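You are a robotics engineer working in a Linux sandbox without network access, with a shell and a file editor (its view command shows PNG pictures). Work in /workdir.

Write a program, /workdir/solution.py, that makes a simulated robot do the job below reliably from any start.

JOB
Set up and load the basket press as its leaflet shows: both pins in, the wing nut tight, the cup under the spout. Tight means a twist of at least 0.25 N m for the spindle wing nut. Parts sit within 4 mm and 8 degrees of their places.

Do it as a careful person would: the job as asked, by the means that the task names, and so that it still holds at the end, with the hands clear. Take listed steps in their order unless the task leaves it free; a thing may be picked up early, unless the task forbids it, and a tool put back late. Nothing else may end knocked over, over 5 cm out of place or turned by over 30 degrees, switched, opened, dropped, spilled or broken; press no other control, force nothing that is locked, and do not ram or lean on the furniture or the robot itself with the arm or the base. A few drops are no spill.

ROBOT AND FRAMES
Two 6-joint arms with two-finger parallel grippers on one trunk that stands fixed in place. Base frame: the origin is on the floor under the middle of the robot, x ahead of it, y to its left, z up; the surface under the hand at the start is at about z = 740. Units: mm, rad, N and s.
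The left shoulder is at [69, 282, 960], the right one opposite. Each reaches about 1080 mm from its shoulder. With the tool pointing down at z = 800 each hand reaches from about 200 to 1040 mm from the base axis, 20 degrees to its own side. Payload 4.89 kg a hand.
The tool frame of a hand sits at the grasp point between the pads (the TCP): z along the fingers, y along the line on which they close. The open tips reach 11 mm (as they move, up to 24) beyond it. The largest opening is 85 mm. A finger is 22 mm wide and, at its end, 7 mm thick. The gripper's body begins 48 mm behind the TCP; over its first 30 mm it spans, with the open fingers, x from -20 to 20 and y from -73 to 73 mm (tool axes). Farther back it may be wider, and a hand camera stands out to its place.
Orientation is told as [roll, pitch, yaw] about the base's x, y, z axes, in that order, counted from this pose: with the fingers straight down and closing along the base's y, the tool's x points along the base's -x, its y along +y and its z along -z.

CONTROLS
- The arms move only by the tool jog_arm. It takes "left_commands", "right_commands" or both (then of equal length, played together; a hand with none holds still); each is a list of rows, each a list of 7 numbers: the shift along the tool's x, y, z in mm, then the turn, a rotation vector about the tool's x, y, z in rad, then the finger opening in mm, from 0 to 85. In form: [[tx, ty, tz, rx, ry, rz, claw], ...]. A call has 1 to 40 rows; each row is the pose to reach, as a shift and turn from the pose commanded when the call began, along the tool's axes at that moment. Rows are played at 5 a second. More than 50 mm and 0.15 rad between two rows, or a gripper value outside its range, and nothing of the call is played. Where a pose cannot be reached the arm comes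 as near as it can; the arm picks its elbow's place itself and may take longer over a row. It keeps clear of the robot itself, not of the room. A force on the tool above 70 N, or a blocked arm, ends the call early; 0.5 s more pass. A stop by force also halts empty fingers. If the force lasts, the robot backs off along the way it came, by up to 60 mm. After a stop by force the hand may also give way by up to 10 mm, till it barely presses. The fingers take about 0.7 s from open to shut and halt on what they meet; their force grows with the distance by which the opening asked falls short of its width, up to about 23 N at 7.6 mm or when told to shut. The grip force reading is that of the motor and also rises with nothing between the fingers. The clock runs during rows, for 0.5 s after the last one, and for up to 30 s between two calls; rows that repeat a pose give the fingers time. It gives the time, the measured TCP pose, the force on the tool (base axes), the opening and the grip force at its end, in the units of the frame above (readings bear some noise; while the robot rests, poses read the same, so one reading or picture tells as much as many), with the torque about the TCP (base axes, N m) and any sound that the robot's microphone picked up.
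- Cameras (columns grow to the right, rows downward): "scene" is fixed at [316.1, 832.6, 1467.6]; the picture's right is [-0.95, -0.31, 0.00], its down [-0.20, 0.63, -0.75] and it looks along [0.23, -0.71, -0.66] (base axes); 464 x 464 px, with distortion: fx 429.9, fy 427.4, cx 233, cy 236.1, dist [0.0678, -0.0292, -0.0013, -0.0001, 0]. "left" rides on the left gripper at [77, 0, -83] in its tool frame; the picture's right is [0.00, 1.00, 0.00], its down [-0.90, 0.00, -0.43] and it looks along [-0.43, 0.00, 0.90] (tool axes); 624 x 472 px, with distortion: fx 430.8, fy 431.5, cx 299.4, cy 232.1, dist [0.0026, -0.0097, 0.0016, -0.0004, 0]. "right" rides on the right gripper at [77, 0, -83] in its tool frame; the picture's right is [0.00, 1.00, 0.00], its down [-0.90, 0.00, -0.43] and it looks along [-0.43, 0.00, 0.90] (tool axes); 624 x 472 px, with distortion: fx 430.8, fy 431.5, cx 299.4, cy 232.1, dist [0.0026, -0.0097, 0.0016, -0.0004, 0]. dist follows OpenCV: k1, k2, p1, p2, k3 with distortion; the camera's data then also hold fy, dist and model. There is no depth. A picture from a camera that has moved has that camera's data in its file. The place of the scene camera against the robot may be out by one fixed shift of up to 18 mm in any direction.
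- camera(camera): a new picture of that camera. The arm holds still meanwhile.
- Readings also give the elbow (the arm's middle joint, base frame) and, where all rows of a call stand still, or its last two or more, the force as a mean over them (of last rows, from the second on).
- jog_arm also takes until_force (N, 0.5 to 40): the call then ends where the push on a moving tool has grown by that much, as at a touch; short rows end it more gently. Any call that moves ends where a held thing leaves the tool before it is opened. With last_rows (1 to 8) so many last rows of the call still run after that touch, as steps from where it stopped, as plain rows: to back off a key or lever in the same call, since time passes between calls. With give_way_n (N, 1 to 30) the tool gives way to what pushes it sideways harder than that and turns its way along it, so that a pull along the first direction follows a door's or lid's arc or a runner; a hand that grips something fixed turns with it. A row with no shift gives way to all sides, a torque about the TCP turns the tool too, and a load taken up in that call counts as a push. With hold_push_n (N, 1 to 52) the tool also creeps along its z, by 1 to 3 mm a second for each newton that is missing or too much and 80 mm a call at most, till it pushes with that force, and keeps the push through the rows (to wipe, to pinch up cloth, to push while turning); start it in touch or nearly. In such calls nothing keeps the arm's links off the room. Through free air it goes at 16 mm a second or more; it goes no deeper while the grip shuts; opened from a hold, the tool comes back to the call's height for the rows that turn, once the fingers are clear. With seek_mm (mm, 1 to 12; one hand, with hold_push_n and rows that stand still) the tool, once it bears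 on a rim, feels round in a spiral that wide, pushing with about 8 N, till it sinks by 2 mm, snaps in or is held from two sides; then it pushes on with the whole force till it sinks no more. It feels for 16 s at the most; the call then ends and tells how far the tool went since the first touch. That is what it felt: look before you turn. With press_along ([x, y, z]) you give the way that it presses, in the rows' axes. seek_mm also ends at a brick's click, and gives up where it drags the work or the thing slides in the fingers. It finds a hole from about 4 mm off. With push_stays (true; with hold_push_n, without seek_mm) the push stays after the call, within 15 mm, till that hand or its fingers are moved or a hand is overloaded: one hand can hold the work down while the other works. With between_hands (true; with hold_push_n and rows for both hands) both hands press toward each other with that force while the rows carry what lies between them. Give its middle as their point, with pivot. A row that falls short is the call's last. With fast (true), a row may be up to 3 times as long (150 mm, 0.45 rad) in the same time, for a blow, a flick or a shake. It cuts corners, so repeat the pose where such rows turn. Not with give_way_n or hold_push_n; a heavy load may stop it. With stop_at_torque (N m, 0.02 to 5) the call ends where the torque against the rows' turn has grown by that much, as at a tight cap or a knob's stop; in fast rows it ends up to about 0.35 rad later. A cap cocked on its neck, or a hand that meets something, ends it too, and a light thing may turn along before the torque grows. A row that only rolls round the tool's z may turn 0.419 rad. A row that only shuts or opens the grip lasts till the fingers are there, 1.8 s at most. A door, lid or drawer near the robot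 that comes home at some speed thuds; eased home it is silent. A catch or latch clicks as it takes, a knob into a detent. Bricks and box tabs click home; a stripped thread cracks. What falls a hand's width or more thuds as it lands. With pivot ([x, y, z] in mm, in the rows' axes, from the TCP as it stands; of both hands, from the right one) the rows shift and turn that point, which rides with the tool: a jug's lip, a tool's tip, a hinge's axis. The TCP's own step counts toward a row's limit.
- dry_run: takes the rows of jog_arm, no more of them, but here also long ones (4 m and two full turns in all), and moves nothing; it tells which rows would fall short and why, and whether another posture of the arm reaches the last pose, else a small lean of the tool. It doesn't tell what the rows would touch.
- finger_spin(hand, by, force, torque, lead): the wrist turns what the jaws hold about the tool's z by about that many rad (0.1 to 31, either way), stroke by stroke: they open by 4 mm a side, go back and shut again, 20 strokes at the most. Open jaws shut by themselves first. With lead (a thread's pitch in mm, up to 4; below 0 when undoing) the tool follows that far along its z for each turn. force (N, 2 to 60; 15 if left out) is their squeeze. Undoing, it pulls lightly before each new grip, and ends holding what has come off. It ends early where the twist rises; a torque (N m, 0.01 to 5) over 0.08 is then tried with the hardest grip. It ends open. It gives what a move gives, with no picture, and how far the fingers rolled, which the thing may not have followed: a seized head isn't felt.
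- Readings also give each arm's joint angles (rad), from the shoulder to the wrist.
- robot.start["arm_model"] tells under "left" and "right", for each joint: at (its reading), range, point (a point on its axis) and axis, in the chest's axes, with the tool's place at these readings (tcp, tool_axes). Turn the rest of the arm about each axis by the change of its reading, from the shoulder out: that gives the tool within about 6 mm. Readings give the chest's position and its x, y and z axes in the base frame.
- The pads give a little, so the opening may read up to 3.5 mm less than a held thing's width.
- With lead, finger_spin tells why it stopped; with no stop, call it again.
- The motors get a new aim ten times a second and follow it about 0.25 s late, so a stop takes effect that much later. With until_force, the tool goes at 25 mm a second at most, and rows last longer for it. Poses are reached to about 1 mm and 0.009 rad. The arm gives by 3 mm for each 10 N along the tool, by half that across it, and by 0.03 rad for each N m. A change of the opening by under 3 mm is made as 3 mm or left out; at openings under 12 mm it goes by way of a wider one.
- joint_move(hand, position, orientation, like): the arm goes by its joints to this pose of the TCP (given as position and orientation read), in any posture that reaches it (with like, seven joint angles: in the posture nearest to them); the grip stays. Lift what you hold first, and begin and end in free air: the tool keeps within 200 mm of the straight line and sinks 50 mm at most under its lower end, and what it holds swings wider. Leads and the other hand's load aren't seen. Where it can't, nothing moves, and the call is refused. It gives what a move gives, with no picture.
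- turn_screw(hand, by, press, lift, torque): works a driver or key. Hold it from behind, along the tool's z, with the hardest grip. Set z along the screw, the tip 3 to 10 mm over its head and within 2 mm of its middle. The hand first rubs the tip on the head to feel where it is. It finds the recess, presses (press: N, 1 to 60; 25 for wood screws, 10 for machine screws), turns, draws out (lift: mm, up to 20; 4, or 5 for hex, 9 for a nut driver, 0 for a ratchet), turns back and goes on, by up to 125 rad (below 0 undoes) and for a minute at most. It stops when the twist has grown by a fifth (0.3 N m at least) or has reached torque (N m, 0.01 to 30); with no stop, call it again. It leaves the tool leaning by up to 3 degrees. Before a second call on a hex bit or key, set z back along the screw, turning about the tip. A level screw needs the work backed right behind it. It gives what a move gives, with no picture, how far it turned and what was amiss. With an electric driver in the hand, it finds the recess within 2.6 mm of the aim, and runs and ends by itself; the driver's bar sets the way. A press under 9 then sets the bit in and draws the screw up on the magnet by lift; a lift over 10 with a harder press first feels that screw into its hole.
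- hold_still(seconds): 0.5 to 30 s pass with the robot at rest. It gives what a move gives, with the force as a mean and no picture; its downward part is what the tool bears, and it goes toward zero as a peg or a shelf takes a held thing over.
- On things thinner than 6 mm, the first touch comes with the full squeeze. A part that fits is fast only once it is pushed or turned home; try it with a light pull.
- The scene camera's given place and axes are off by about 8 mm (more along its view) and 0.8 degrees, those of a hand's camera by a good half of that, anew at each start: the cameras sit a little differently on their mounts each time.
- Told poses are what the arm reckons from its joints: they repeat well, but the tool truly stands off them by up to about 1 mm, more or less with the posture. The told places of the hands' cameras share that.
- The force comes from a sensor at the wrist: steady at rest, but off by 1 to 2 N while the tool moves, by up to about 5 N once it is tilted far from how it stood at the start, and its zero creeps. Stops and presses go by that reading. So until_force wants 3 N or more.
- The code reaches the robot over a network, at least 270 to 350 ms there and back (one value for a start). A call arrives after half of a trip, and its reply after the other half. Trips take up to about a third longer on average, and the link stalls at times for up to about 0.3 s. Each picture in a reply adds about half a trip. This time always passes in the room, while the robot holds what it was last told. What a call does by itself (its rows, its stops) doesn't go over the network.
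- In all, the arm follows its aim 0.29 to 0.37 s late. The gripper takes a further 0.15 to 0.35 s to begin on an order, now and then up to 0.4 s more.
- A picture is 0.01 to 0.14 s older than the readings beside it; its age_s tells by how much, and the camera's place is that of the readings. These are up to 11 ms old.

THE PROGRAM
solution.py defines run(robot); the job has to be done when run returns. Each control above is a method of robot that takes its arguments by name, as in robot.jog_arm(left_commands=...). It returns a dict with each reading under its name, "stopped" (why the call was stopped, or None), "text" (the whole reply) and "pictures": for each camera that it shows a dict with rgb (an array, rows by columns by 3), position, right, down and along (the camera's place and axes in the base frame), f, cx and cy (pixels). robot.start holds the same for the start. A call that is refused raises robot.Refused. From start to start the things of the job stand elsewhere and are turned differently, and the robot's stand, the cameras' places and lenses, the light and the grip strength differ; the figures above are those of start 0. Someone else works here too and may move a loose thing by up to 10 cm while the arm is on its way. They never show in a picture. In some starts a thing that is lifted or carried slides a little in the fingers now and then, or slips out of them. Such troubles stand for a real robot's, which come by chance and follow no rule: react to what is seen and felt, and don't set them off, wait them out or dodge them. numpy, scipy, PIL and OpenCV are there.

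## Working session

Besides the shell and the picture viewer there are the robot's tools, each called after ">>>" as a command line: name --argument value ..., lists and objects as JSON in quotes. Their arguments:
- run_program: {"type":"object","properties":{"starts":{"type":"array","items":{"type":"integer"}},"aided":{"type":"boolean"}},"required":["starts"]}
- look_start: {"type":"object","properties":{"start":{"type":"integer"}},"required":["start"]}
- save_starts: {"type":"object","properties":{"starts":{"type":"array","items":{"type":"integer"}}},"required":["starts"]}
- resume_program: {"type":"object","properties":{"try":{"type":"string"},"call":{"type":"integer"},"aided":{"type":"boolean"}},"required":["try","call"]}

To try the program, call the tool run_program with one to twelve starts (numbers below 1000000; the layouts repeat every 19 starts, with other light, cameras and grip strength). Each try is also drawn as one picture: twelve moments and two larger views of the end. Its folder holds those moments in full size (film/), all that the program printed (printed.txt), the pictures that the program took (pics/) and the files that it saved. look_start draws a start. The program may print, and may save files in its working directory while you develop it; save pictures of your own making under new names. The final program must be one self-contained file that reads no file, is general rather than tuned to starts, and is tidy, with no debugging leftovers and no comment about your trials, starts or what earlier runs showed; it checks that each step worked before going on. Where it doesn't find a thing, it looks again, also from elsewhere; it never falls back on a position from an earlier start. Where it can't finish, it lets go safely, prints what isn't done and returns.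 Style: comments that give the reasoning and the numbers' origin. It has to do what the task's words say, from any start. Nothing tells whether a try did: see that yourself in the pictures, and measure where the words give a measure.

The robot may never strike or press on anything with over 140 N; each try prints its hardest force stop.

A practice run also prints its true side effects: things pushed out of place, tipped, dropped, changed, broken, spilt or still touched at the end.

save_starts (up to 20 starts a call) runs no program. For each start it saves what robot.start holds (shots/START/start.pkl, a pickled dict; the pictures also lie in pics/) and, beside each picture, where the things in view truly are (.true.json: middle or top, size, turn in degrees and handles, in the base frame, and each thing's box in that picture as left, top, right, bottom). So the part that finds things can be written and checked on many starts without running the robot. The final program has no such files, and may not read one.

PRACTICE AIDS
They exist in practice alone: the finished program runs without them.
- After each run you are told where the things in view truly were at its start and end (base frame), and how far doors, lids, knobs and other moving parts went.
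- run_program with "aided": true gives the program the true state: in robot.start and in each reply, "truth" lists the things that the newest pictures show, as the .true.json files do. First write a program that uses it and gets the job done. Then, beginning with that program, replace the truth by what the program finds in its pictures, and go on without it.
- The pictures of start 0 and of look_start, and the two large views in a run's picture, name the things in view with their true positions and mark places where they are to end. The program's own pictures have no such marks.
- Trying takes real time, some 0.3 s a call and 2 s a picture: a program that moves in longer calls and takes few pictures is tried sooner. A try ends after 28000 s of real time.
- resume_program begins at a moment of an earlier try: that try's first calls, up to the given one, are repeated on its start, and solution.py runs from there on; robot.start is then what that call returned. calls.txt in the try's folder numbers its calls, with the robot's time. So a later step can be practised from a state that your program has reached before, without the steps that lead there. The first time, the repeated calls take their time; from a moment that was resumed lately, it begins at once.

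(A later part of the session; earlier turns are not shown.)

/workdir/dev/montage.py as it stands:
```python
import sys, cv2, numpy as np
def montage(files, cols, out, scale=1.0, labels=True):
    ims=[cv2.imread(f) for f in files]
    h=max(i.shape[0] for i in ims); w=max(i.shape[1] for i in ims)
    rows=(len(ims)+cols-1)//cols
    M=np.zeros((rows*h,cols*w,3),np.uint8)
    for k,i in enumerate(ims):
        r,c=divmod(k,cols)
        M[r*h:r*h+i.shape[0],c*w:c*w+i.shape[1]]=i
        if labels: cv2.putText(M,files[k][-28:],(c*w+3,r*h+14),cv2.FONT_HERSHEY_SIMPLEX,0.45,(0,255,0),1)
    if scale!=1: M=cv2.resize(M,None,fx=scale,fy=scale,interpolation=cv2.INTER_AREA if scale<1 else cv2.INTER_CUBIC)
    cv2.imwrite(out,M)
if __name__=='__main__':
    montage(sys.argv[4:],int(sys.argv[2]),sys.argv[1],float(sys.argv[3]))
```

```bash
cd /workdir && sed -n '/===== 2/,$p' runs/015_start29/printed.txt | cut -c1-200 | head -40; python dev/montage.py view/a.png 3 0.66 runs/015_start29/fit_127* runs/015_start29/fit_130*
```

```text
[90 259s] ===== 2 first pin real 449s
[90 259s] choose first pin: at [ 727. -156.  747.] right w14 cost 0.10 lean 15 G [-21.23   0.    13.12] [  0. 105.   0.] direct True (0.2s)
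[95 273s]   fit pin 2v sup 0.41 moved [-2.27 -3.55 -0.34] [ 0.33  0.45 -0.16]
first pin: the pin is not where it had been
[101 290s]   fit pin block 3v sup 0.37 moved [0.26 3.21 0.27] [ 0.   -0.   -0.11]
[101 290s] see_again [ 765.11 -301.32  750.93] TRUE [779.0, -202.0, 753.0] yaw -1.0 tilt 0 (0.1s)
[101 290s]   fit press block 3v sup 0.52 moved [ 1.18  0.03 -0.26] [ 0.   -0.   -0.32]
[101 290s] see_again [ 780.53 -202.47  752.39] TRUE [779.0, -202.0, 753.0] yaw -1.0 tilt 0 (0.1s)
[101 290s]   fit press block 3v sup 0.41 moved [-1.69  1.55 -0.1 ] [-0.    0.    0.05]
[101 290s] see_again [ 635.55 -183.23  752.56] TRUE [637.0, -185.0, 753.0] yaw -111.0 tilt 0 (0.1s)
[101 290s]   find mash bag [(np.float64(0.04), array([ 919., -291.,  766.]))]
[101 290s]   find pin [(np.float64(0.36), array([ 694., -257.,  747.])), (np.float64(0.35), array([ 728., -156.,  747.]))]
[101 290s] review [ 727.32 -156.4   746.66] (1.8s)
[101 290s] choose first pin: at [ 694. -257.  747.] right w14 cost 0.66 lean 38 G [-20.75   0.    18.71] [  0. 128.   0.] direct True (0.7s)
[105 301s]   fit pin 2v sup 0.51 moved [-0.46 -1.13 -0.49] [-0.07 -0.11  1.16]
[105 301s] see_again [ 693.51 -258.12  746.17] TRUE [693.0, -257.0, 747.0] yaw 59.0 tilt 90 (0.0s)
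first pin: the pin is not between the pads
[116 327s]   fit thrust plate 3v sup 0.54 moved [ 0.73  3.5  -0.03] [-0.   -0.   -0.19]
[116 327s]   fit pin block 3v sup 0.63 moved [ 0.37  0.57 -0.53] [ 0.  0. -0.]
[116 327s] see_again [ 765.48 -300.75  750.4 ] TRUE [779.0, -202.0, 753.0] yaw -1.0 tilt 0 (0.1s)
[116 327s]   fit press block 3v sup 0.62 moved [-0.99  3.86 -0.13] [-0.   -0.   -0.08]
[116 327s] see_again [ 779.54 -198.61  752.26] TRUE [779.0, -202.0, 753.0] yaw -1.0 tilt 0 (0.1s)
[116 327s]   fit press block 3v sup 0.52 moved [2.86 1.79 0.01] [-0.   0.   0.2]
[116 327s] see_again [ 638.41 -181.44  752.57] TRUE [637.0, -185.0, 753.0] yaw -111.0 tilt 0 (0.1s)
[116 327s]   fit pin 3v sup 0.01 moved [-0.87 -0.62 -0.11] [0.1  0.18 0.59]
[116 327s]   fit pin 3v sup 0.45 moved [-0.32 -1.09 -1.33] [-0.92 -1.27 -5.01]
[116 327s]   find mash bag [(np.float64(0.23), array([ 934., -474.,  766.])), (np.float64(0.14), array([ 940., -467.,  766.])), (np.float64(0.02), array([ 886., -470.,  766.]))]
[116 327s]   find thrust plate [(np.float64(0.29), array([ 605., -279.,  751.]))]
[116 327s]   find pin [(np.float64(0.42), array([ 730., -201.,  747.])), (np.float64(0.37), array([ 729., -152.,  747.]))]
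[116 327s] review [ 693.51 -258.12  746.17] (2.3s)
[116 327s] choose first pin: at [ 729. -152.  747.] right w14 cost 0.10 lean 15 G [-21.23   0.    13.12] [  0. 105.   0.] direct True (0.5s)
[120 338s]   fit pin 2v sup 0.42 moved [-0.94 -5.2  -0.71] [0.49 0.63 2.58]
[120 338s] see_again [ 727.58 -157.1   745.95] TRUE [728.0, -156.0, 747.0] yaw 53.0 tilt 90 (0.0s)
[125 348s]   fit pin 1v sup 0.44 moved [-0.42 -1.24 -0.17] [0.2  0.02 1.02]
[125 348s]   fit pin 1v sup 0.45 moved [ 0.04 -1.35 -2.6 ] [-2.15 -3.44  1.86]
[125 348s] see_hold [ 726.87 -158.24  835.78] slide [-0.21 -1.32  0.07] [ 0.14  0.45 -1.14] TRUE [727.0, -157.0, 837.0] yaw 55.0 tilt 90 (0.1s)
[125 348s] take opening 14.0 squeeze 35.8 force [ 0.2 -0.8 -0.8] (0.3s)
[127 355s]   fit pin 1v sup 0.54 moved [0.09 0.65 0.46] [ 0.27  0.54 -0.08]
[127 355s]   fit pin 1v sup 0.62 moved [4.12 4.46 1.47] [ 6.57 -3.29 -0.71]
[127 355s] see_hold [688.29 -62.36 979.33] slide [ 0.08 -1.56  4.02] [ 0.19 -6.51  1.31] TRUE [682.0, -67.0, 978.0] yaw 134.0 tilt 1 (0.1s)
```

View /workdir/view/a.png

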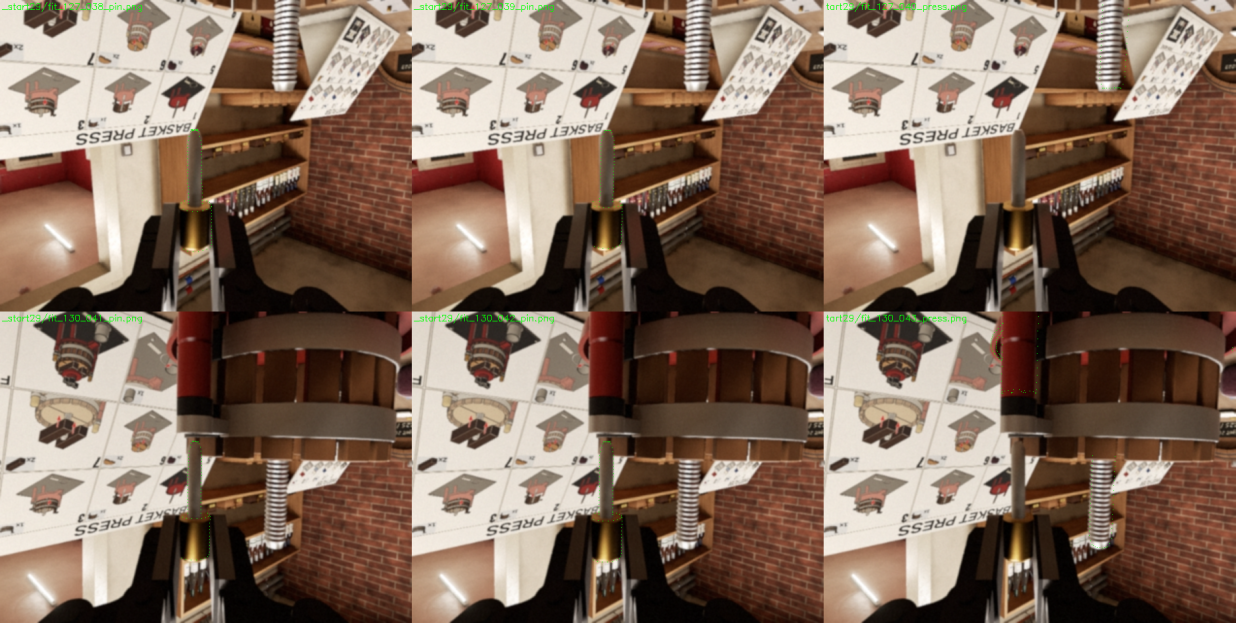

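```bash
cd /workdir && f(){ grep -v "  fit \|  find " runs/015_start$1/printed.txt | sed -n "/===== $2/,\$p" | sed 's/jog_arm//; s/stopped in row/stop/; s/(.\..s)//; s/the force on the tool changed.*//' | cut -c1-175 | head -$3; }; f 24 1 36; echo; f 30 1 42
```

```text
[70 213s] ===== 1 silver-hooped half real 391s
[70 213s] choose silver-hooped half: at [803. 161. 775.] left w7.5 cost 1.15 lean 36 G [55.99  9.88 83.47] [ -87.21 -120.03  -28.33] direct True 
[72 218s] see_again [803.76 160.56 774.96] TRUE [804.0, 161.0, 776.0] yaw 89.0 tilt 0 
[77 228s] see_hold [804.61 159.95 865.79] slide [ 0.18  0.93 -0.95] [0.22 0.21 2.17] TRUE [805.0, 161.0, 867.0] yaw 87.0 tilt 1 
[77 228s] take opening 7.5 squeeze 20.8 force [-1.8  1.8 -1.7] 
[79 232s] see_hold [805.04 -39.96 988.62] slide [-0.56  1.01 -1.06] [ 0.23 -0.08  2.26] TRUE [806.0, -40.0, 989.0] yaw 90.0 tilt 0 
[82 241s] see_hold [804.6  -40.93 848.84] slide [-0.01  1.04 -0.51] [ 0.31 -0.03  2.37] TRUE [805.0, -40.0, 849.0] yaw 90.0 tilt 0 
[86 248s]      left 4 {'until_force': 4} [778.9 -50.6 888.3] F [-1.2  1.5  0.2] T [-0.17 -0.23  0.02] op 7.5 20.3 stop 4 (left hand): 
[86 248s] touch_down 0.48 force [-1.2  1.5  0.2] 
[86 248s] seat silver-hooped half True 
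[90 254s] measure silver-hooped half [ 0.3  -0.18 -0.13] [-0.06 -0.    0.12] err 0.3mm 0.1deg TRUE [808.0, -40.0, 842.0] yaw 90.0 tilt 0 
[90 254s] sits silver-hooped half True 
[91 256s] ===== 2 first pin real 440s
[91 256s] choose first pin: at [ 852. -190.  746.] right w14 cost 0.66 lean 38 G [-20.75   0.    18.71] [161.78   0.    78.91] direct True 
[96 274s] see_again [ 851.75 -190.95  746.3 ] TRUE [851.0, -191.0, 747.0] yaw -82.0 tilt 90 
[101 284s] see_hold [ 857.16 -189.99  834.76] slide [-3.19  0.23  4.03] [-0.16 -1.62  0.47] TRUE [851.0, -191.0, 837.0] yaw -82.0 tilt 90 
[101 284s] take opening 13.9 squeeze 20.7 force [ 0.1 -0.7 -1. ] 
[103 290s] see_hold [ 836.21 -116.91  977.25] slide [-2.76  0.87  4.3 ] [-0.24 -1.7   0.52] TRUE [834.0, -119.0, 984.0] yaw 151.0 tilt 1 
[106 296s] see_hold [ 835.81 -116.75  896.44] slide [-1.89  0.91  4.55] [-0.23 -2.62  0.56] TRUE [834.0, -119.0, 903.0] yaw 151.0 tilt 1 
[108 302s]      right 22 {'until_force': 7} [ 823.2 -137.2  907.8] F [ 1.1 -2.2 -0.4] T [ 0.45 -0.18  0.22] op 13.9 20.5 stop 14 (right hand): 
[108 302s] touch_down 18.93 force [ 1.1 -2.2 -0.4] 
[109 313s]      right 3 {'hold_push_n': 10, 'seek_mm': 3, 'press_along': [-0.8151568910731664, -0.004054648490113666, 0.5792260377102808]} [ 821.7 -133.4  897.8] F [ 0.8 -2.  
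[109 313s] seat first pin False 
[112 317s] see_hold [ 834.67 -119.29  974.18] slide [3.2  1.09 9.37] [ -0.42 -20.32   0.93] TRUE [832.0, -121.0, 987.0] yaw 153.0 tilt 9 
[115 324s] see_hold [ 836.11 -116.67  896.98] slide [3.81 0.92 9.28] [ -0.34 -20.43   1.09] TRUE [832.0, -121.0, 908.0] yaw 154.0 tilt 9 
[117 329s]      right 22 {'until_force': 7} [ 820.2 -144.   906.1] F [ 1.2 -2.1 -1.2] T [ 0.48 -0.24  0.42] op 13.9 20.3 stop 12 (right hand): 
[117 329s] touch_down 22.21 force [ 1.2 -2.1 -1.2] 
[118 343s]      right 3 {'hold_push_n': 10, 'seek_mm': 3, 'press_along': [-0.9553966588578495, -0.013875194631179977, 0.29499949697788475]} [ 821.  -144.   893.6] F [ 1.6 -3.4
[118 343s] seat first pin False 
[121 347s] see_hold [ 838.06 -115.37  980.84] slide [-0.54  1.16  7.37] [-1.7  -4.17 -2.66] TRUE [833.0, -119.0, 991.0] yaw 158.0 tilt 23 
[124 354s] see_hold [ 834.91 -116.68  895.9 ] slide [-1.01  0.34  7.02] [-1.58 -3.76 -2.77] TRUE [833.0, -119.0, 907.0] yaw 157.0 tilt 8 
[126 359s]      right 22 {'until_force': 7} [ 822.8 -139.2  910.9] F [ 0.6 -2.3 -1.2] T [ 0.42 -0.19  0.24] op 13.6 20.8 stop 13 (right hand): 
[126 359s] touch_down 21.44 force [ 0.6 -2.3 -1.2] 
[127 377s] seat first pin False 
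first pin: the first pin does not go into its place
[131 385s] see_hold [527.58  29.46 822.46] slide [-1.04  0.63  3.31] [-1.64  5.18 -0.61] TRUE [522.0, 34.0, 825.0] yaw -138.0 tilt 80 

[78 235s] ===== 1 silver-hooped half real 422s
[78 235s] choose silver-hooped half: at [552. 241. 775.] left w7.5 cost 1.09 lean 36 G [56.3   7.9  83.47] [ 106.65 -106.65   34.65] direct True 
[80 242s] see_again [552.32 241.06 775.13] TRUE [551.0, 241.0, 776.0] yaw -170.0 tilt 0 
[85 253s] see_hold [552.07 241.63 866.58] slide [ 1.11 -0.7  -0.77] [-1.39 -0.55 -0.53] TRUE [551.0, 241.0, 867.0] yaw -170.0 tilt 2 
[85 253s] take opening 8.8 squeeze 32.8 force [ 1.6  2.8 -1.3] 
[87 258s] see_hold [706.27  61.13 988.65] slide [ 1.87 -0.52 -0.11] [-1.74 -0.49 -0.69] TRUE [706.0, 61.0, 989.0] yaw 90.0 tilt 1 
[90 267s] see_hold [706.55  60.53 848.79] slide [ 1.82 -0.4   0.18] [-2.07 -0.4  -0.79] TRUE [706.0, 61.0, 849.0] yaw 90.0 tilt 0 
[94 274s]      left 5 {'until_force': 4} [679.8  50.4 888.7] F [-0.3  1.  -0.7] T [-0.02 -0.01 -0.02] op 8.8 32.9 stop 5 (left hand): 
[94 274s] touch_down 0.70 force [-0.3  1.  -0.7] 
[94 274s] seat silver-hooped half True 
[98 281s] measure silver-hooped half [-0.35 -0.38  0.15] [0.04 0.07 0.27] err 0.4mm 0.3deg TRUE [709.0, 60.0, 842.0] yaw 90.0 tilt 0 
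[98 281s] sits silver-hooped half True 
[99 283s] ===== 2 first pin real 473s
[99 283s] choose first pin: at [ 590. -207.  747.] right w14 cost 0.66 lean 38 G [-20.75   0.    18.71] [  0. 128.   0.] direct True 
[104 301s] see_again [ 589.9  -207.17  746.05] TRUE [590.0, -207.0, 747.0] yaw -128.0 tilt 90 
[109 312s] see_hold [ 590.15 -207.29  836.22] slide [ 0.21 -0.38 -0.18] [0.12 0.69 0.47] TRUE [590.0, -207.0, 837.0] yaw -128.0 tilt 90 
[109 312s] take opening 14.0 squeeze 33.1 force [ 0.3 -0.3 -0.4] 
[111 318s] see_hold [734.05 -17.99 977.41] slide [ 0.57  0.84 -0.84] [0.01 2.23 0.44] TRUE [735.0, -18.0, 978.0] yaw 135.0 tilt 1 
[114 325s] see_hold [735.08 -15.93 897.39] slide [ 0.79  1.1  -0.15] [0.01 1.07 0.31] TRUE [736.0, -17.0, 898.0] yaw 135.0 tilt 2 
[116 330s]      right 22 {'until_force': 7} [721.7 -30.3 909.6] F [-3.8 -1.6  0.1] T [ 0.2  -0.38 -0.19] op 14.0 32.5 stop 11 (right hand): 
[116 330s] touch_down 23.70 force [-3.8 -1.6  0.1] 
[117 338s]      right 3 {'hold_push_n': 10, 'seek_mm': 3, 'press_along': [0.8057851049753395, 0.0029610278706188597, 0.592200639069083]} [719.7 -32.8 884.4] F [-4.3 -1.2  2.3]
[117 338s] seat first pin True 
[121 344s] measure first pin [-0.86 -0.87 -0.4 ] [-0.04 -0.04 45.  ] err 1.3mm 0.1deg TRUE [735.0, -17.0, 860.0] yaw 138.0 tilt 0 
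[121 344s] sits first pin True 
[122 346s] ===== 3 second pin real 539s
[122 346s] choose second pin: at [ 632. -127.  747.] left w14 cost 0.00 lean 0 G [-19.22   0.    10.  ] [127.28   0.   127.28] direct True 
[127 364s] see_again [ 631.61 -126.62  747.02] TRUE [632.0, -127.0, 747.0] yaw 138.0 tilt 90 
[132 374s] see_hold [ 630.91 -126.82  836.38] slide [-0.73  0.67  0.04] [0.16 0.73 1.1 ] TRUE [630.0, -126.0, 837.0] yaw 135.0 tilt 90 
[132 374s] take opening 14.0 squeeze 33.0 force [-0.1  0.4 -0.9] 
[134 382s] see_hold [736.28 138.61 977.47] slide [-1.6   0.17 -0.95] [ 0.16 -0.28  0.71] TRUE [736.0, 138.0, 978.0] yaw -14.0 tilt 1 
[137 388s] see_hold [735.44 136.91 897.1 ] slide [-1.81  0.26 -0.98] [ 0.16 -0.18  0.48] TRUE [735.0, 137.0, 898.0] yaw -14.0 tilt 1 
[139 393s]      left 21 {'until_force': 7} [739.9 154.5 910.2] F [1.3 3.8 3. ] T [ 0.19 -0.05 -0.06] op 14.0 32.4 stop 6 (left hand): 
[139 393s] touch_down 32.15 force [1.3 3.8 3. ] 
[140 410s] seat second pin False 
[143 414s] see_hold [736.65 137.01 975.72] slide [-1.9  -0.09 -1.  ] [ 0.17 -0.43  0.53] TRUE [736.0, 137.0, 977.0] yaw -13.0 tilt 1 
[146 420s] see_hold [736.45 137.09 894.92] slide [-1.81 -0.14 -0.89] [ 0.17 -0.42  0.5 ] TRUE [736.0, 137.0, 896.0] yaw -13.0 tilt 1 
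[148 424s]      left 21 {'until_force': 7} [740.5 154.7 910. ] F [1.2 3.8 2.7] T [ 0.13 -0.04 -0.06] op 14.0 32.8 stop 5 (left hand): 
[148 424s] touch_down 31.93 force [1.2 3.8 2.7] 
[149 442s] seat second pin False 
[152 446s] see_hold [735.77 137.03 975.72] slide [-1.87 -0.12 -0.87] [ 0.17 -0.58  0.46] TRUE [735.0, 137.0, 977.0] yaw -13.0 tilt 1 
[155 452s] see_hold [735.53 137.25 894.77] slide [-1.92  0.14 -0.7 ] [ 0.16 -0.53  0.26] TRUE [735.0, 137.0, 896.0] yaw -13.0 tilt 1 
```

```bash
cd /workdir && ls && wc -l src/*.py dev/*.py && cat src/a_geom.py src/b_shape.py
```

```text
dev
pics
runs
shots
solution.py
src
start0
view
    83 src/a_geom.py
   141 src/b_shape.py
    66 src/c_kit.py
   231 src/d_vision.py
   197 src/e_find.py
   122 src/f_body.py
   266 src/g_arm.py
   213 src/h_plan.py
   166 src/i_bench.py
   355 src/j_job.py
    57 dev/L.py
    13 dev/b1.py
    42 dev/b2.py
    18 dev/b3.py
    12 dev/build.py
    11 dev/e1.py
    38 dev/e2.py
    28 dev/e3.py
    21 dev/fake.py
    19 dev/grip.py
    39 dev/lib0.py
    69 dev/meas.py
    26 dev/meas2.py
    28 dev/meas3.py
    14 dev/montage.py
    40 dev/shapes_try.py
    19 dev/survey.py
    23 dev/t1.py
    13 dev/t2.py
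    25 dev/t3.py
    33 dev/t4.py
    11 dev/t5.py
    16 dev/t6.py
    35 dev/t7.py
    14 dev/t8.py
    30 dev/t9.py
    11 dev/tk.py
     6 dev/tr.py
    28 dev/vis0.py
   112 dev/wrap.py
    39 dev/x_nut.py
    19 dev/x_nut2.py
  2749 total
import contextlib
import copy
import functools
import heapq
import itertools

import cv2
import numpy as np
from scipy import ndimage
from scipy.spatial.distance import cdist
from scipy.spatial.transform import Rotation

# --------------------------------------------------------------------------------------
# Poses: 4 x 4 matrices, mm and rad.
# --------------------------------------------------------------------------------------
UP = np.array([0.0, 0.0, 1.0])
TOOL_DOWN = np.diag([-1.0, 1.0, -1.0, 1.0])  # the tool's axes at roll = pitch = yaw = 0


def pose(position=(0, 0, 0), turn=(0, 0, 0)):
    """A pose from a position and a rotation vector."""
    T = np.eye(4)
    T[:3, :3] = cv2.Rodrigues(np.array(turn, float))[0]
    T[:3, 3] = position
    return T


def flat(x=0.0, y=0.0, z=0.0, yaw=0.0):
    """An upright pose."""
    return pose((x, y, z), (0, 0, yaw))


def inv(T):
    out = np.eye(4)
    out[:3, :3] = T[:3, :3].T
    out[:3, 3] = -T[:3, :3].T @ T[:3, 3]
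    return out


def apply(T, points):
    return np.asarray(points, float) @ T[:3, :3].T + T[:3, 3]


def shifted(T, by):
    """The pose moved along the base's axes."""
    out = T.copy()
    out[:3, 3] += by
    return out


def turn_of(T):
    return Rotation.from_matrix(T[:3, :3]).as_rotvec()


def yaw_of(T):
    return np.arctan2(T[1, 0] - T[0, 1], T[0, 0] + T[1, 1])


def tilt_of(T):
    return np.arccos(np.clip(T[2, 2], -1, 1))


def wrap(angle, period=2 * np.pi):
    return (angle + period / 2) % period - period / 2


def unit(v):
    v = np.asarray(v, float)
    return v / np.maximum(np.linalg.norm(v, axis=-1, keepdims=True), 1e-9)


def gap(A, B):
    """Distance and angle between two poses."""
    D = inv(A) @ B
    return np.linalg.norm(D[:3, 3]), np.linalg.norm(turn_of(D))


def between(A, B, share):
    """The pose part of the way from A to B: straight line, steady turn."""
    D = inv(A) @ B
    return A @ pose(D[:3, 3] * share, turn_of(D) * share)


# --------------------------------------------------------------------------------------
# Shapes: every thing is a few upright solids, which give both its edges and its bulk.
# --------------------------------------------------------------------------------------
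def arc(radius, start, end, centre=(0, 0), count=12):
    angles = np.linspace(start, end, count)
    return np.c_[np.cos(angles), np.sin(angles)] * radius + centre


def disc(radius, x=0.0, y=0.0):
    count = int(np.clip(1.5 * radius, 20, 72))
    return arc(radius, 0, 2 * np.pi, (x, y), count + 1)[:-1]


def box(x0, x1, y0, y1):
    return np.array([(x0, y0), (x1, y0), (x1, y1), (x0, y1)], float)


def turned(outline, angle):
    c, s = np.cos(angle), np.sin(angle)
    return outline @ np.array([[c, s], [-s, c]])


def inset(outline, by):
    """The outline with every side moved inward."""
    along = unit(np.roll(outline, -1, 0) - outline)
    before = np.roll(along, 1, 0)
    corner = (along + before) / (1 + (along * before).sum(1))[:, None]
    return outline + by * corner[:, ::-1] * (-1, 1)


class Solid:
    """An outline (counter-clockwise) drawn upward through levels, perhaps with a hole.

    A level is a height, or a height and how far the outline is drawn in there.
    edges names the edges that show in a picture: t(op), b(ottom), s(ides).
    """

    def __init__(self, outline, *levels, hole=None, edges="tbs"):
        self.outline, self.hole, self.edges = outline, hole, edges
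        self.levels = [level if isinstance(level, tuple) else (level, 0.0) for level in levels]

    def edge_rows(self, step):
        """Per edge point: place, direction, and the normals of the two faces that meet there."""
        rows = []

        def add(starts, ends, face_a, face_b):
            for a, b, first, second in zip(starts, ends, face_a, face_b):
                count = max(1, int(np.linalg.norm(b - a) / step + 0.37))
                for share in (np.arange(count) + 0.5) / count:
                    rows.append((*(a + share * (b - a)), *unit(b - a), *first, *second))

        for loop in (self.outline, self.hole):
            if loop is None:
                continue
            outer = loop is self.outline
            rings = [np.c_[inset(loop, by) if outer else loop[::-1], np.full(len(loop), z)]
                     for z, by in self.levels]
            cap = np.tile(UP, (len(loop), 1))
            faces = [unit(np.cross(np.roll(low, -1, 0) - low, high - low))
                     for low, high in zip(rings, rings[1:])]
            for k, (ring, below, above) in enumerate(zip(rings, [-cap] + faces, faces + [cap])):
                place = "b" if k == 0 else "t" if k == len(faces) else "s"
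                if place in self.edges and (outer or place == "t"):
                    add(ring, np.roll(ring, -1, 0), below, above)
            if outer and "s" in self.edges:
                for low, high, face in zip(rings, rings[1:], faces):
                    add(low, high, face, np.roll(face, 1, 0))
        return rows


class Shape:
    PAD = 30.0  # the distance maps reach this far round the shape

    def __init__(self, *solids, step=2.0, cell=0.5, by_hue=False):
        self.solids, self.cell, self.by_hue = solids, cell, by_hue
        rows = np.array([row for solid in solids for row in solid.edge_rows(step)]).reshape(-1, 12)
        self.points, self.along, self.face_a, self.face_b = np.split(rows, 4, axis=1)
        self.sharp = (self.face_a * self.face_b).sum(1) < 0.6  # faces over 53 degrees apart

        # The bulk: one slab between each two levels, as a map of distances to its outline.
        slabs = [(inset(s.outline, max(a[1], b[1])), s.hole, a[0], b[0])
                 for s in solids for a, b in zip(s.levels, s.levels[1:])]
        self.bottoms, self.tops = np.array([slab[2:] for slab in slabs], float).T
        corners = np.vstack([slab[0] for slab in slabs])
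        self.low = np.r_[corners.min(0), self.bottoms.min()]
        self.high = np.r_[corners.max(0), self.tops.max()]
        self.middle = (self.low + self.high) / 2
        self.radius = np.linalg.norm(self.high - self.low) / 2
        self.origin = self.low[:2] - self.PAD
        size = np.ceil((self.high[:2] + self.PAD - self.origin) / cell).astype(int)
        self.maps = np.empty((*size, len(slabs)), np.float32)
        for k, (outline, hole, _, _) in enumerate(slabs):
            mask = np.zeros(size[::-1], np.uint8)
            for loop, value in ((outline, 1), (hole, 0)):
                if loop is not None:
                    cells = np.round((loop - self.origin) / cell * 16).astype(np.int32)
                    cv2.fillPoly(mask, [cells], value, shift=4)
            outside, inside = (cv2.distanceTransform(m, cv2.DIST_L2, cv2.DIST_MASK_PRECISE)
                               for m in (1 - mask, mask))
            self.maps[..., k] = (outside - np.maximum(inside - 1, 0)).T * cell
        # For sight lines: a bit per slab, by place and by height. The slabs are shrunk a
        # little so that an edge does not hide itself.
        bits = 1 << np.arange(len(slabs))
        heights = np.arange(self.low[2], self.high[2] + cell, cell)[:, None]
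        self.place_bits = (self.maps < -0.5 * cell) @ bits
        self.height_bits = ((heights >= self.bottoms) & (heights <= self.tops)) @ bits
        self.height_bits[[0, -1]] = 0

    def distance(self, points):
        """Distance of points (in the shape's frame) from the bulk; below 0 inside."""
        cells = np.round((points[:, :2] - self.origin) / self.cell).astype(int)
        held = np.clip(cells, 0, np.array(self.maps.shape[:2]) - 1)
        side = self.maps[held[:, 0], held[:, 1]] + np.hypot(*(cells - held).T)[:, None] * self.cell
        height = np.maximum(self.bottoms - points[:, 2:], points[:, 2:] - self.tops)
        outside = np.hypot(np.maximum(side, 0), np.maximum(height, 0))
        return (outside + np.minimum(np.maximum(side, height), 0)).min(1)

    def hides(self, points, eye):
        """Which points the bulk hides from the eye (all in the shape's frame)."""
        length = np.linalg.norm(eye - points, axis=1)
        way = unit(eye - points) + 1e-9
        near, far = (self.low - points) / way, (self.high - points) / way
        enter = np.maximum(np.minimum(near, far).max(1), 2 * self.cell)
        leave = np.minimum(np.maximum(near, far).min(1), length)
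        hidden = enter < leave
        if hidden.any():
            enter, leave = enter[hidden, None], leave[hidden, None]
            along = np.minimum(enter + np.arange(0, (leave - enter).max(), 2 * self.cell), leave)
            samples = points[hidden, None] + way[hidden, None] * along[..., None]
            x, y, z = np.moveaxis((samples - (*self.origin, self.low[2])) / self.cell + 0.5, -1, 0).astype(int)
            hidden[hidden] = (self.place_bits[x, y] & self.height_bits.take(z, mode="clip")).any(1)
        return hidden

    def seen_from(self, eye):
        """Indices of the edge points that show: creases, and the outlines of round faces."""
        way = eye - self.points
        a, b = (way * self.face_a).sum(1) > 0, (way * self.face_b).sum(1) > 0
        index = np.flatnonzero(np.where(self.sharp, a | b, a != b))
        return index[~self.hides(self.points[index], eye)]
```

```bash
cd /workdir && cat src/c_kit.py src/d_vision.py
```

```text
# --------------------------------------------------------------------------------------
# The kit, in mm. The sizes were measured by fitting these shapes to close pictures.
# The press's frame lies on the table under the spindle, with x away from the spout.
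# --------------------------------------------------------------------------------------
BASE_TOP, FLOOR, POST_TOP, SPINDLE_TOP = 6.0, 65.5, 111.5, 196.0
POST_Y, CUP_X, CUP_LEVEL = 77.0, -116.6, 8.0
HALF_HEIGHT, BAG_HEIGHT, BOARD_HEIGHT, BLOCK_HEIGHT, PLATE_HEIGHT = 72.0, 52.0, 14.0, 26.0, 22.0
BLACK_LUG_TOP, SILVER_LUG_TOP = 53.5, 61.0
PIN_SHAFT, PIN_HEAD = 32.0, 17.5
RIM = FLOOR + HALF_HEIGHT

PRESS = Shape(
    Solid(box(-146.4, 92.3, -104, 104), 0, BASE_TOP, edges="t"),
    *(Solid(disc(5.4, x, y), BASE_TOP, 11, edges="t") for x in (-135.9, 80.2) for y in (-93, 93)),
    Solid(disc(27.7, -116.9), BASE_TOP, 7.4, hole=disc(24.2, -116.9), edges="t"),
    Solid(np.vstack([arc(72, -2.93, 2.93, count=68), arc(68.9, 2.93, -2.93, count=68)]),
          FLOOR, 74.6, edges="t"),
    Solid(disc(72), FLOOR - 3, FLOOR, edges=""),
    Solid(box(-101.6, -68, -14.6, 14.6), FLOOR - 3, 72, edges="t"),
    *(Solid(disc(7.5, 0, y), BASE_TOP, POST_TOP, hole=disc(3.35, 0, y), edges="ts")
      for y in (-POST_Y, POST_Y)),
    Solid(disc(6.9), FLOOR, SPINDLE_TOP - 4, (SPINDLE_TOP + 0.3, 1.8), edges="ts"),
    step=3.0)


def basket_half(lug_top):
    """Ten staves, two hoops, two lugs; x runs from the basket's axis to the middle stave gap."""
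    staves = [Solid(turned(box(53.6, 58.9, -6.55, 6.55), (k - 4.5) * np.pi / 10), 0, 71.6, edges="ts")
              for k in range(10)]
    hoop = np.vstack([arc(60.3, -1.53, 1.53, count=40), arc(58.6, 1.53, -1.53, count=40)])
    lugs = [Solid(disc(8.1, 0, y), lug_top - 6.7, lug_top, hole=disc(3.45, 0, y), edges="tb")
            for y in (-POST_Y, POST_Y)]
    return Shape(*staves, Solid(hoop, 10.4, 24.4, edges="tb"), Solid(hoop, 47.3, 61.3, edges="tb"), *lugs)


def mirrored(half_outline):
    """A whole outline from its half with y >= 0."""
    upper = np.array(half_outline, float)
    return np.vstack([upper[:-1], upper[:0:-1] * (1, -1)])


# The cloth shines grey toward its outline, so that only the hue shows where a bag ends.
BAG = Shape(Solid(
    mirrored([(50, 0), (49.2, 8.3), (47, 16.8), (43.4, 24.8), (38, 32.2), (31.3, 39), (23.2, 44.1), (15.4, 46.6),
              (8.7, 46.8), (4.3, 43.4), (2.1, 37.1), (1.2, 28), (0.7, 19), (1.4, 12.8), (4.4, 7.7), (7.4, 3.7),
              (8.4, 0)]),
    (0, 8), (3, 4), (9, 0.9), 22, (41, 0.6), (46.5, 2.6), (50, 5.3), (BAG_HEIGHT, 8)), step=3.0, by_hue=True)
BOARD = Shape(Solid(np.vstack([arc(50.2, -1.553, 1.553, count=40), arc(8.6, 1.466, -1.466, count=10)]),
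                    0, BOARD_HEIGHT))
BLOCK = Shape(Solid(box(-36.7, 36.7, -10.7, 10.7), 0, BLOCK_HEIGHT))
PLATE = Shape(Solid(disc(33.9), 0, 8.2, hole=disc(7.9), edges="tb"),
              Solid(disc(16), 8.2, PLATE_HEIGHT, hole=disc(7.9)))
NUT = Shape(Solid(disc(14.2), 0, 22, hole=disc(7.4)),
            Solid(box(13.3, 29.6, -3.8, 3.8), 4.7, 22.8), Solid(box(-29.6, -13.3, -3.8, 3.8), 4.7, 22.8))
CUP = Shape(Solid(disc(24), (0, 2.8), (14, 1.9), (28, 0.9), 41.5, hole=disc(22.5)))
PIN = Shape(Solid(disc(7), 0, PIN_HEAD),
            Solid(disc(2.9), (-PIN_SHAFT, 1.5), 5 - PIN_SHAFT, 0, edges="bs"), step=1.5, cell=0.25)
PIN_BLOCK = Shape(Solid(box(-45, 0, -18, 18), 0, 22, hole=disc(3.8, -25), edges="t"),
                  Solid(box(0, 45, -18, 18), 0, 22, hole=disc(3.8, 25), edges="t"))
# A leaflet's easel, drawn lying on its side: a panel that leans back by 30 degrees, a foot
# plate, and the room between them, where its struts stand.
EASEL = Shape(Solid(np.array([(0, 0), (3, 0), (152, 264), (150, 265)], float), -210, 210),
              Solid(box(0, 193, 0, 2), -210, 210),
              Solid(np.array([(3, 0), (193, 0), (151, 262)], float), -195, 195, edges=""), step=8, cell=1.0)


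# --------------------------------------------------------------------------------------
# Seeing: a shape's pose is fitted to the edges in pictures.
# --------------------------------------------------------------------------------------
EDGE_FLOOR = 4.0  # grey levels per pixel: a weaker slope is grain or a soft shadow
HUE_WEIGHTS = (50, 0, 150)  # turn a tint into about as many grey levels


def tint(colour):
    """Brightness, redness and blueness as logarithms, so that light and cast only add to them."""
    red, green, blue = np.moveaxis(np.log(np.maximum(colour, 0) + 8.0), -1, 0)
    return np.stack([(red + green + blue) / 3, red - green, blue - green], -1)


class Lens:
    """How a camera truly sits, against the place that is told for it, and how it sees the table."""

    def __init__(self):
        self.offset, self.wood = np.eye(4), np.zeros(3)


class View:
    """A picture, its camera, and the robot's own parts that stand in it."""

    def __init__(self, picture, lens, blockers=()):
        self.lens, self.blockers = lens, list(blockers)
        self.image = cv2.GaussianBlur(np.asarray(picture["rgb"], np.float32), (0, 0), 0.7)
        self.size = np.array(self.image.shape[1::-1])
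        self.focal = np.array([picture["f"], picture.get("fy", picture["f"])], float)
        self.centre = np.array([picture["cx"], picture["cy"]], float)
        self.bend = np.array(picture.get("dist", np.zeros(5)), float)
        u, _, vt = np.linalg.svd(np.array([picture[axis] for axis in ("right", "down", "along")], float).T)
        self.told = np.eye(4)
        self.told[:3, :3], self.told[:3, 3] = u @ vt, picture["position"]

    @property
    def pose(self):
        return self.told @ self.lens.offset

    @property
    def eye(self):
        return self.pose[:3, 3]

    def coarser(self, times):
        """This view with pixels that are so many times as wide."""
        view = copy.copy(self)
        view.image = cv2.resize(self.image, None, fx=1 / times, fy=1 / times, interpolation=cv2.INTER_AREA)
        view.size = np.array(view.image.shape[1::-1])
        view.focal, view.centre = self.focal / times, (self.centre + 0.5) / times - 0.5
        return view

    def project(self, points):
        local = apply(inv(self.pose), points)
        depth = np.maximum(local[..., 2], 1e-3)
        x, y = local[..., 0] / depth, local[..., 1] / depth
        r2 = np.minimum(x * x + y * y, 1.5)  # the lens model folds back far outside the picture
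        k1, k2, p1, p2, k3 = self.bend
        radial = 1 + r2 * (k1 + r2 * (k2 + r2 * k3))
        inside = r2 < 1.5
        bent = np.stack([x * radial + inside * (2 * p1 * x * y + p2 * (r2 + 2 * x * x)),
                         y * radial + inside * (p1 * (r2 + 2 * y * y) + 2 * p2 * x * y)], -1)
        return bent * self.focal + self.centre

    def frames(self, pixels, border=3):
        return ((pixels > border) & (pixels < self.size - 1 - border)).all(-1)

    def shows(self, points, others=()):
        """Which points lie in the picture and behind none of the (shape, pose) pairs."""
        shown = self.frames(self.project(points))
        for shape, T in self.blockers + list(others):
            if shown.any():
                back = inv(T)
                shown[shown] = ~shape.hides(apply(back, points[shown]), apply(back, self.eye))
        return shown

    def open_pixels(self, others=()):
        """A mask of the picture without its border, the fingers and the given (shape, pose) pairs."""
        mask = np.pad(np.ones(self.size[::-1] - 2, np.uint8), 1)
        for shape, T in self.blockers + list(others):
            for solid in shape.solids:
                corners = apply(T, [(*xy, z) for xy in solid.outline for z, _ in solid.levels])
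                rods = np.linspace(corners[:, None], corners[None], 5).reshape(-1, 3)
                ahead = rods[apply(inv(self.pose), rods)[:, 2] > 10]
                if len(ahead):
                    pixels = np.clip(self.project(ahead), -2e4, 2e4).astype(np.int32)
                    cv2.fillConvexPoly(mask, cv2.convexHull(pixels), 0)
        return cv2.erode(mask, np.ones((7, 7), np.uint8))

    def tints(self, points):
        """The tints at rows of points, against the table's."""
        return tint(self.sample(self.project(points))) - self.lens.wood

    def sample(self, pixels):
        return cv2.remap(self.image, pixels.astype(np.float32), None, cv2.INTER_CUBIC,
                         borderMode=cv2.BORDER_REPLICATE)


class Edges:
    """A shape's edge points in one view, with the picture's slope across each of them."""
    STEP = 0.5  # pixels

    def __init__(self, view, shape, T, reach, others=()):
        index = shape.seen_from(apply(inv(T), view.eye))
        index = index[::len(index) // 900 + 1]
        points = apply(T, shape.points[index])
        pixels = view.project(points)
        along = view.project(points + shape.along[index] @ T[:3, :3].T) - pixels
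        camera = view.pose
        local = apply(inv(camera), points)
        scale = view.focal[0] / np.maximum(local[:, 2], 1)
        # An edge that points at the camera says nothing.
        keep = view.shows(points, others) & (np.linalg.norm(along, axis=1) > 0.2 * scale)
        self.points, self.count = points[keep], int(keep.sum())
        pixels, along, local = pixels[keep], unit(along[keep]), local[keep]
        across = along[:, ::-1] * (1, -1)
        # How many pixels the edge moves across itself for 1 mm along each base axis.
        lean = -(across * local[:, :2]).sum(1) / local[:, 2]
        self.pull = np.c_[across, lean] @ camera[:3, :3].T * scale[keep, None]
        self.offsets = np.arange(-reach, reach + self.STEP / 2, self.STEP)
        self.slope = np.zeros((self.count, len(self.offsets)))
        if self.count:
            spots = np.arange(-reach - self.STEP, reach + 1.5 * self.STEP, self.STEP)
            line = pixels[:, None] + across[:, None] * spots[:, None]
            colours = sum(view.sample(line + k * along[:, None]) for k in (-1, 0, 1)) / 3
            if shape.by_hue:
                colours = tint(colours) * HUE_WEIGHTS
            self.slope = np.linalg.norm(colours[:, 2:] - colours[:, :-2], axis=2)
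        self.peaks = np.zeros(self.slope.shape, bool)
        middle = self.slope[:, 1:-1]
        self.peaks[:, 1:-1] = (middle >= self.slope[:, :-2]) & (middle > self.slope[:, 2:]) & (middle > EDGE_FLOOR)
        self.strength = self.peaks * self.slope ** 2 / (self.slope ** 2 + (2.5 * EDGE_FLOOR) ** 2)

    def jacobian(self, frame):
        """Pixels across each edge per shift and turn of the shape along the axes of a frame."""
        return np.hstack([self.pull @ frame[:3, :3],
                          np.cross(self.points - frame[:3, 3], self.pull) @ frame[:3, :3]])

    def nearest(self, width):
        """Offset (pixels) and strength of the likeliest edge at each point."""
        best = (self.strength * np.exp(-0.5 * (self.offsets / width) ** 2)).argmax(1)
        k, rows = np.clip(best, 1, len(self.offsets) - 2), np.arange(self.count)
        a, b, c = (self.slope[rows, k + i] for i in (-1, 0, 1))
        fine = np.clip(0.5 * (a - c) / np.minimum(a - 2 * b + c, -1e-6), -1, 1)
        return self.offsets[k] + fine * self.STEP, self.strength[rows, best]


def nudged(T, frame, twist):
    """The pose shifted and turned along the axes of a frame."""
    return frame @ pose(twist[:3], twist[3:]) @ inv(frame) @ T


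def robust_solve(jacobian, offsets, weights, width, spread, drift=0.0):
    """Least squares that ignores offsets far over width; spread and drift are the prior."""
    step = np.zeros(jacobian.shape[1])
    for _ in range(6):
        # Neighbouring points share their errors, so each counts a quarter.
        w = 0.25 * weights / (1 + ((offsets - jacobian @ step) / width) ** 2) ** 2
        step = np.linalg.solve(jacobian.T @ (jacobian * w[:, None]) + np.diag(spread ** -2.0),
                               jacobian.T @ (w * offsets) - drift / spread ** 2)
    return step


def coarse_search(edges, frame, spread):
    """The twist within about two spreads that lays most of the shape on edges."""
    jacobian = np.vstack([e.jacobian(frame) for e in edges])
    strength = np.vstack([e.strength for e in edges])
    thin = len(jacobian) // 400 + 1
    jacobian, strength = jacobian[::thin], strength[::thin]
    rng, rows = np.random.default_rng(0), np.arange(len(jacobian))
    tries = np.zeros((1, 6))
    for scatter, blur in ((1.0, 2.5), (0.4, 2.0), (0.2, 1.3), (0.08, 0.9)):
        soft = ndimage.gaussian_filter1d(strength, blur / Edges.STEP, axis=1, mode="constant")
        soft = np.minimum(soft * 2.5 * blur / Edges.STEP, 1)
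        soft[:, [0, -1]] = 0
        tries = np.vstack([tries, tries[rng.integers(len(tries), size=2000)]
                           + rng.normal(size=(2000, 6)) * spread * scatter])
        cells = np.rint((tries @ jacobian.T - edges[0].offsets[0]) / Edges.STEP).astype(int)
        scores = soft[rows, np.clip(cells, 0, soft.shape[1] - 1)].mean(1)
        tries = tries[np.argsort(0.002 * ((tries / spread) ** 2).sum(1) - scores)[:25]]
    return tries[0]


def fit(shape, guess, views, spread, others=(), axes=None):
    """The shape's pose near a guess, and the share of its edges that the pictures bear out.

    spread: how far off the guess may be (3 x mm, 3 x rad) along the axes of the pose
    `axes`, or else along the base's axes through the shape's middle.
    """
    spread = np.array(spread, float)
    frame = pose(apply(guess, shape.middle)) if axes is None else axes
    if shape.by_hue:  # hue is grainy and cloth is lumpy: a pixel need not be finer than 0.9 mm
        views = [view.coarser(max(1.0, 0.9 * view.focal[0] / np.linalg.norm(view.eye - frame[:3, 3]))) for view in views]
    edges = [Edges(view, shape, guess, 1, others) for view in views]
    views = [view for view, e in zip(views, edges) if e.count >= 12]
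    if not views:
        return guess, 0.0
    swing = np.concatenate([np.linalg.norm(e.jacobian(frame) * spread, axis=1) for e in edges if e.count])
    reach = float(np.clip(np.ceil(2.5 * np.percentile(swing, 80)), 4, 45))
    twist = coarse_search([Edges(view, shape, guess, reach, others) for view in views], frame, spread)
    for reach in (4, 3, 2.5, 2.5):
        edges = [Edges(view, shape, nudged(guess, frame, twist), reach, others) for view in views]
        offsets, weights = np.hstack([e.nearest(reach / 2) for e in edges])
        twist = twist + robust_solve(np.vstack([e.jacobian(frame) for e in edges]), offsets, weights,
                                     reach / 2.5, spread, twist)
    support = (weights * np.exp(-0.5 * offsets ** 2)).sum() / max(len(offsets), 12)
    return nudged(guess, frame, twist), float(support)


def calibrate(press, views, reaches):
    """Fit the press's pose and each camera's offset together; returns the pose and its support."""
    lenses = list({id(view.lens): view.lens for view in views}.values())
    # The press stands level; a camera is off by some 5 mm and half a degree.
    spread = np.array([50, 50, 2, 1e-5, 1e-5, 1] + [6, 6, 6, 0.012, 0.012, 0.012] * len(lenses))
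    for reach in reaches:
        frame, blocks, found = pose(press[:3, 3]), [], []
        for view in views:
            edges = Edges(view, PRESS, press, reach)
            block = np.zeros((edges.count, len(spread)))
            block[:, :6] = edges.jacobian(frame)
            column = 6 + 6 * lenses.index(view.lens)
            block[:, column:column + 6] = -edges.jacobian(view.pose)
            blocks.append(block)
            found.append(edges.nearest(reach / 2))
        offsets, weights = np.hstack(found)
        drift = np.concatenate([np.zeros(6)] + [np.r_[lens.offset[:3, 3], turn_of(lens.offset)] for lens in lenses])
        step = robust_solve(np.vstack(blocks), offsets, weights, reach / 2, spread, drift)
        press = nudged(press, frame, step[:6])
        for lens, twist in zip(lenses, step[6:].reshape(-1, 6)):
            lens.offset = lens.offset @ pose(twist[:3], twist[3:])
    return press, float((weights * np.exp(-0.5 * offsets ** 2)).sum() / max(len(offsets), 12))
```

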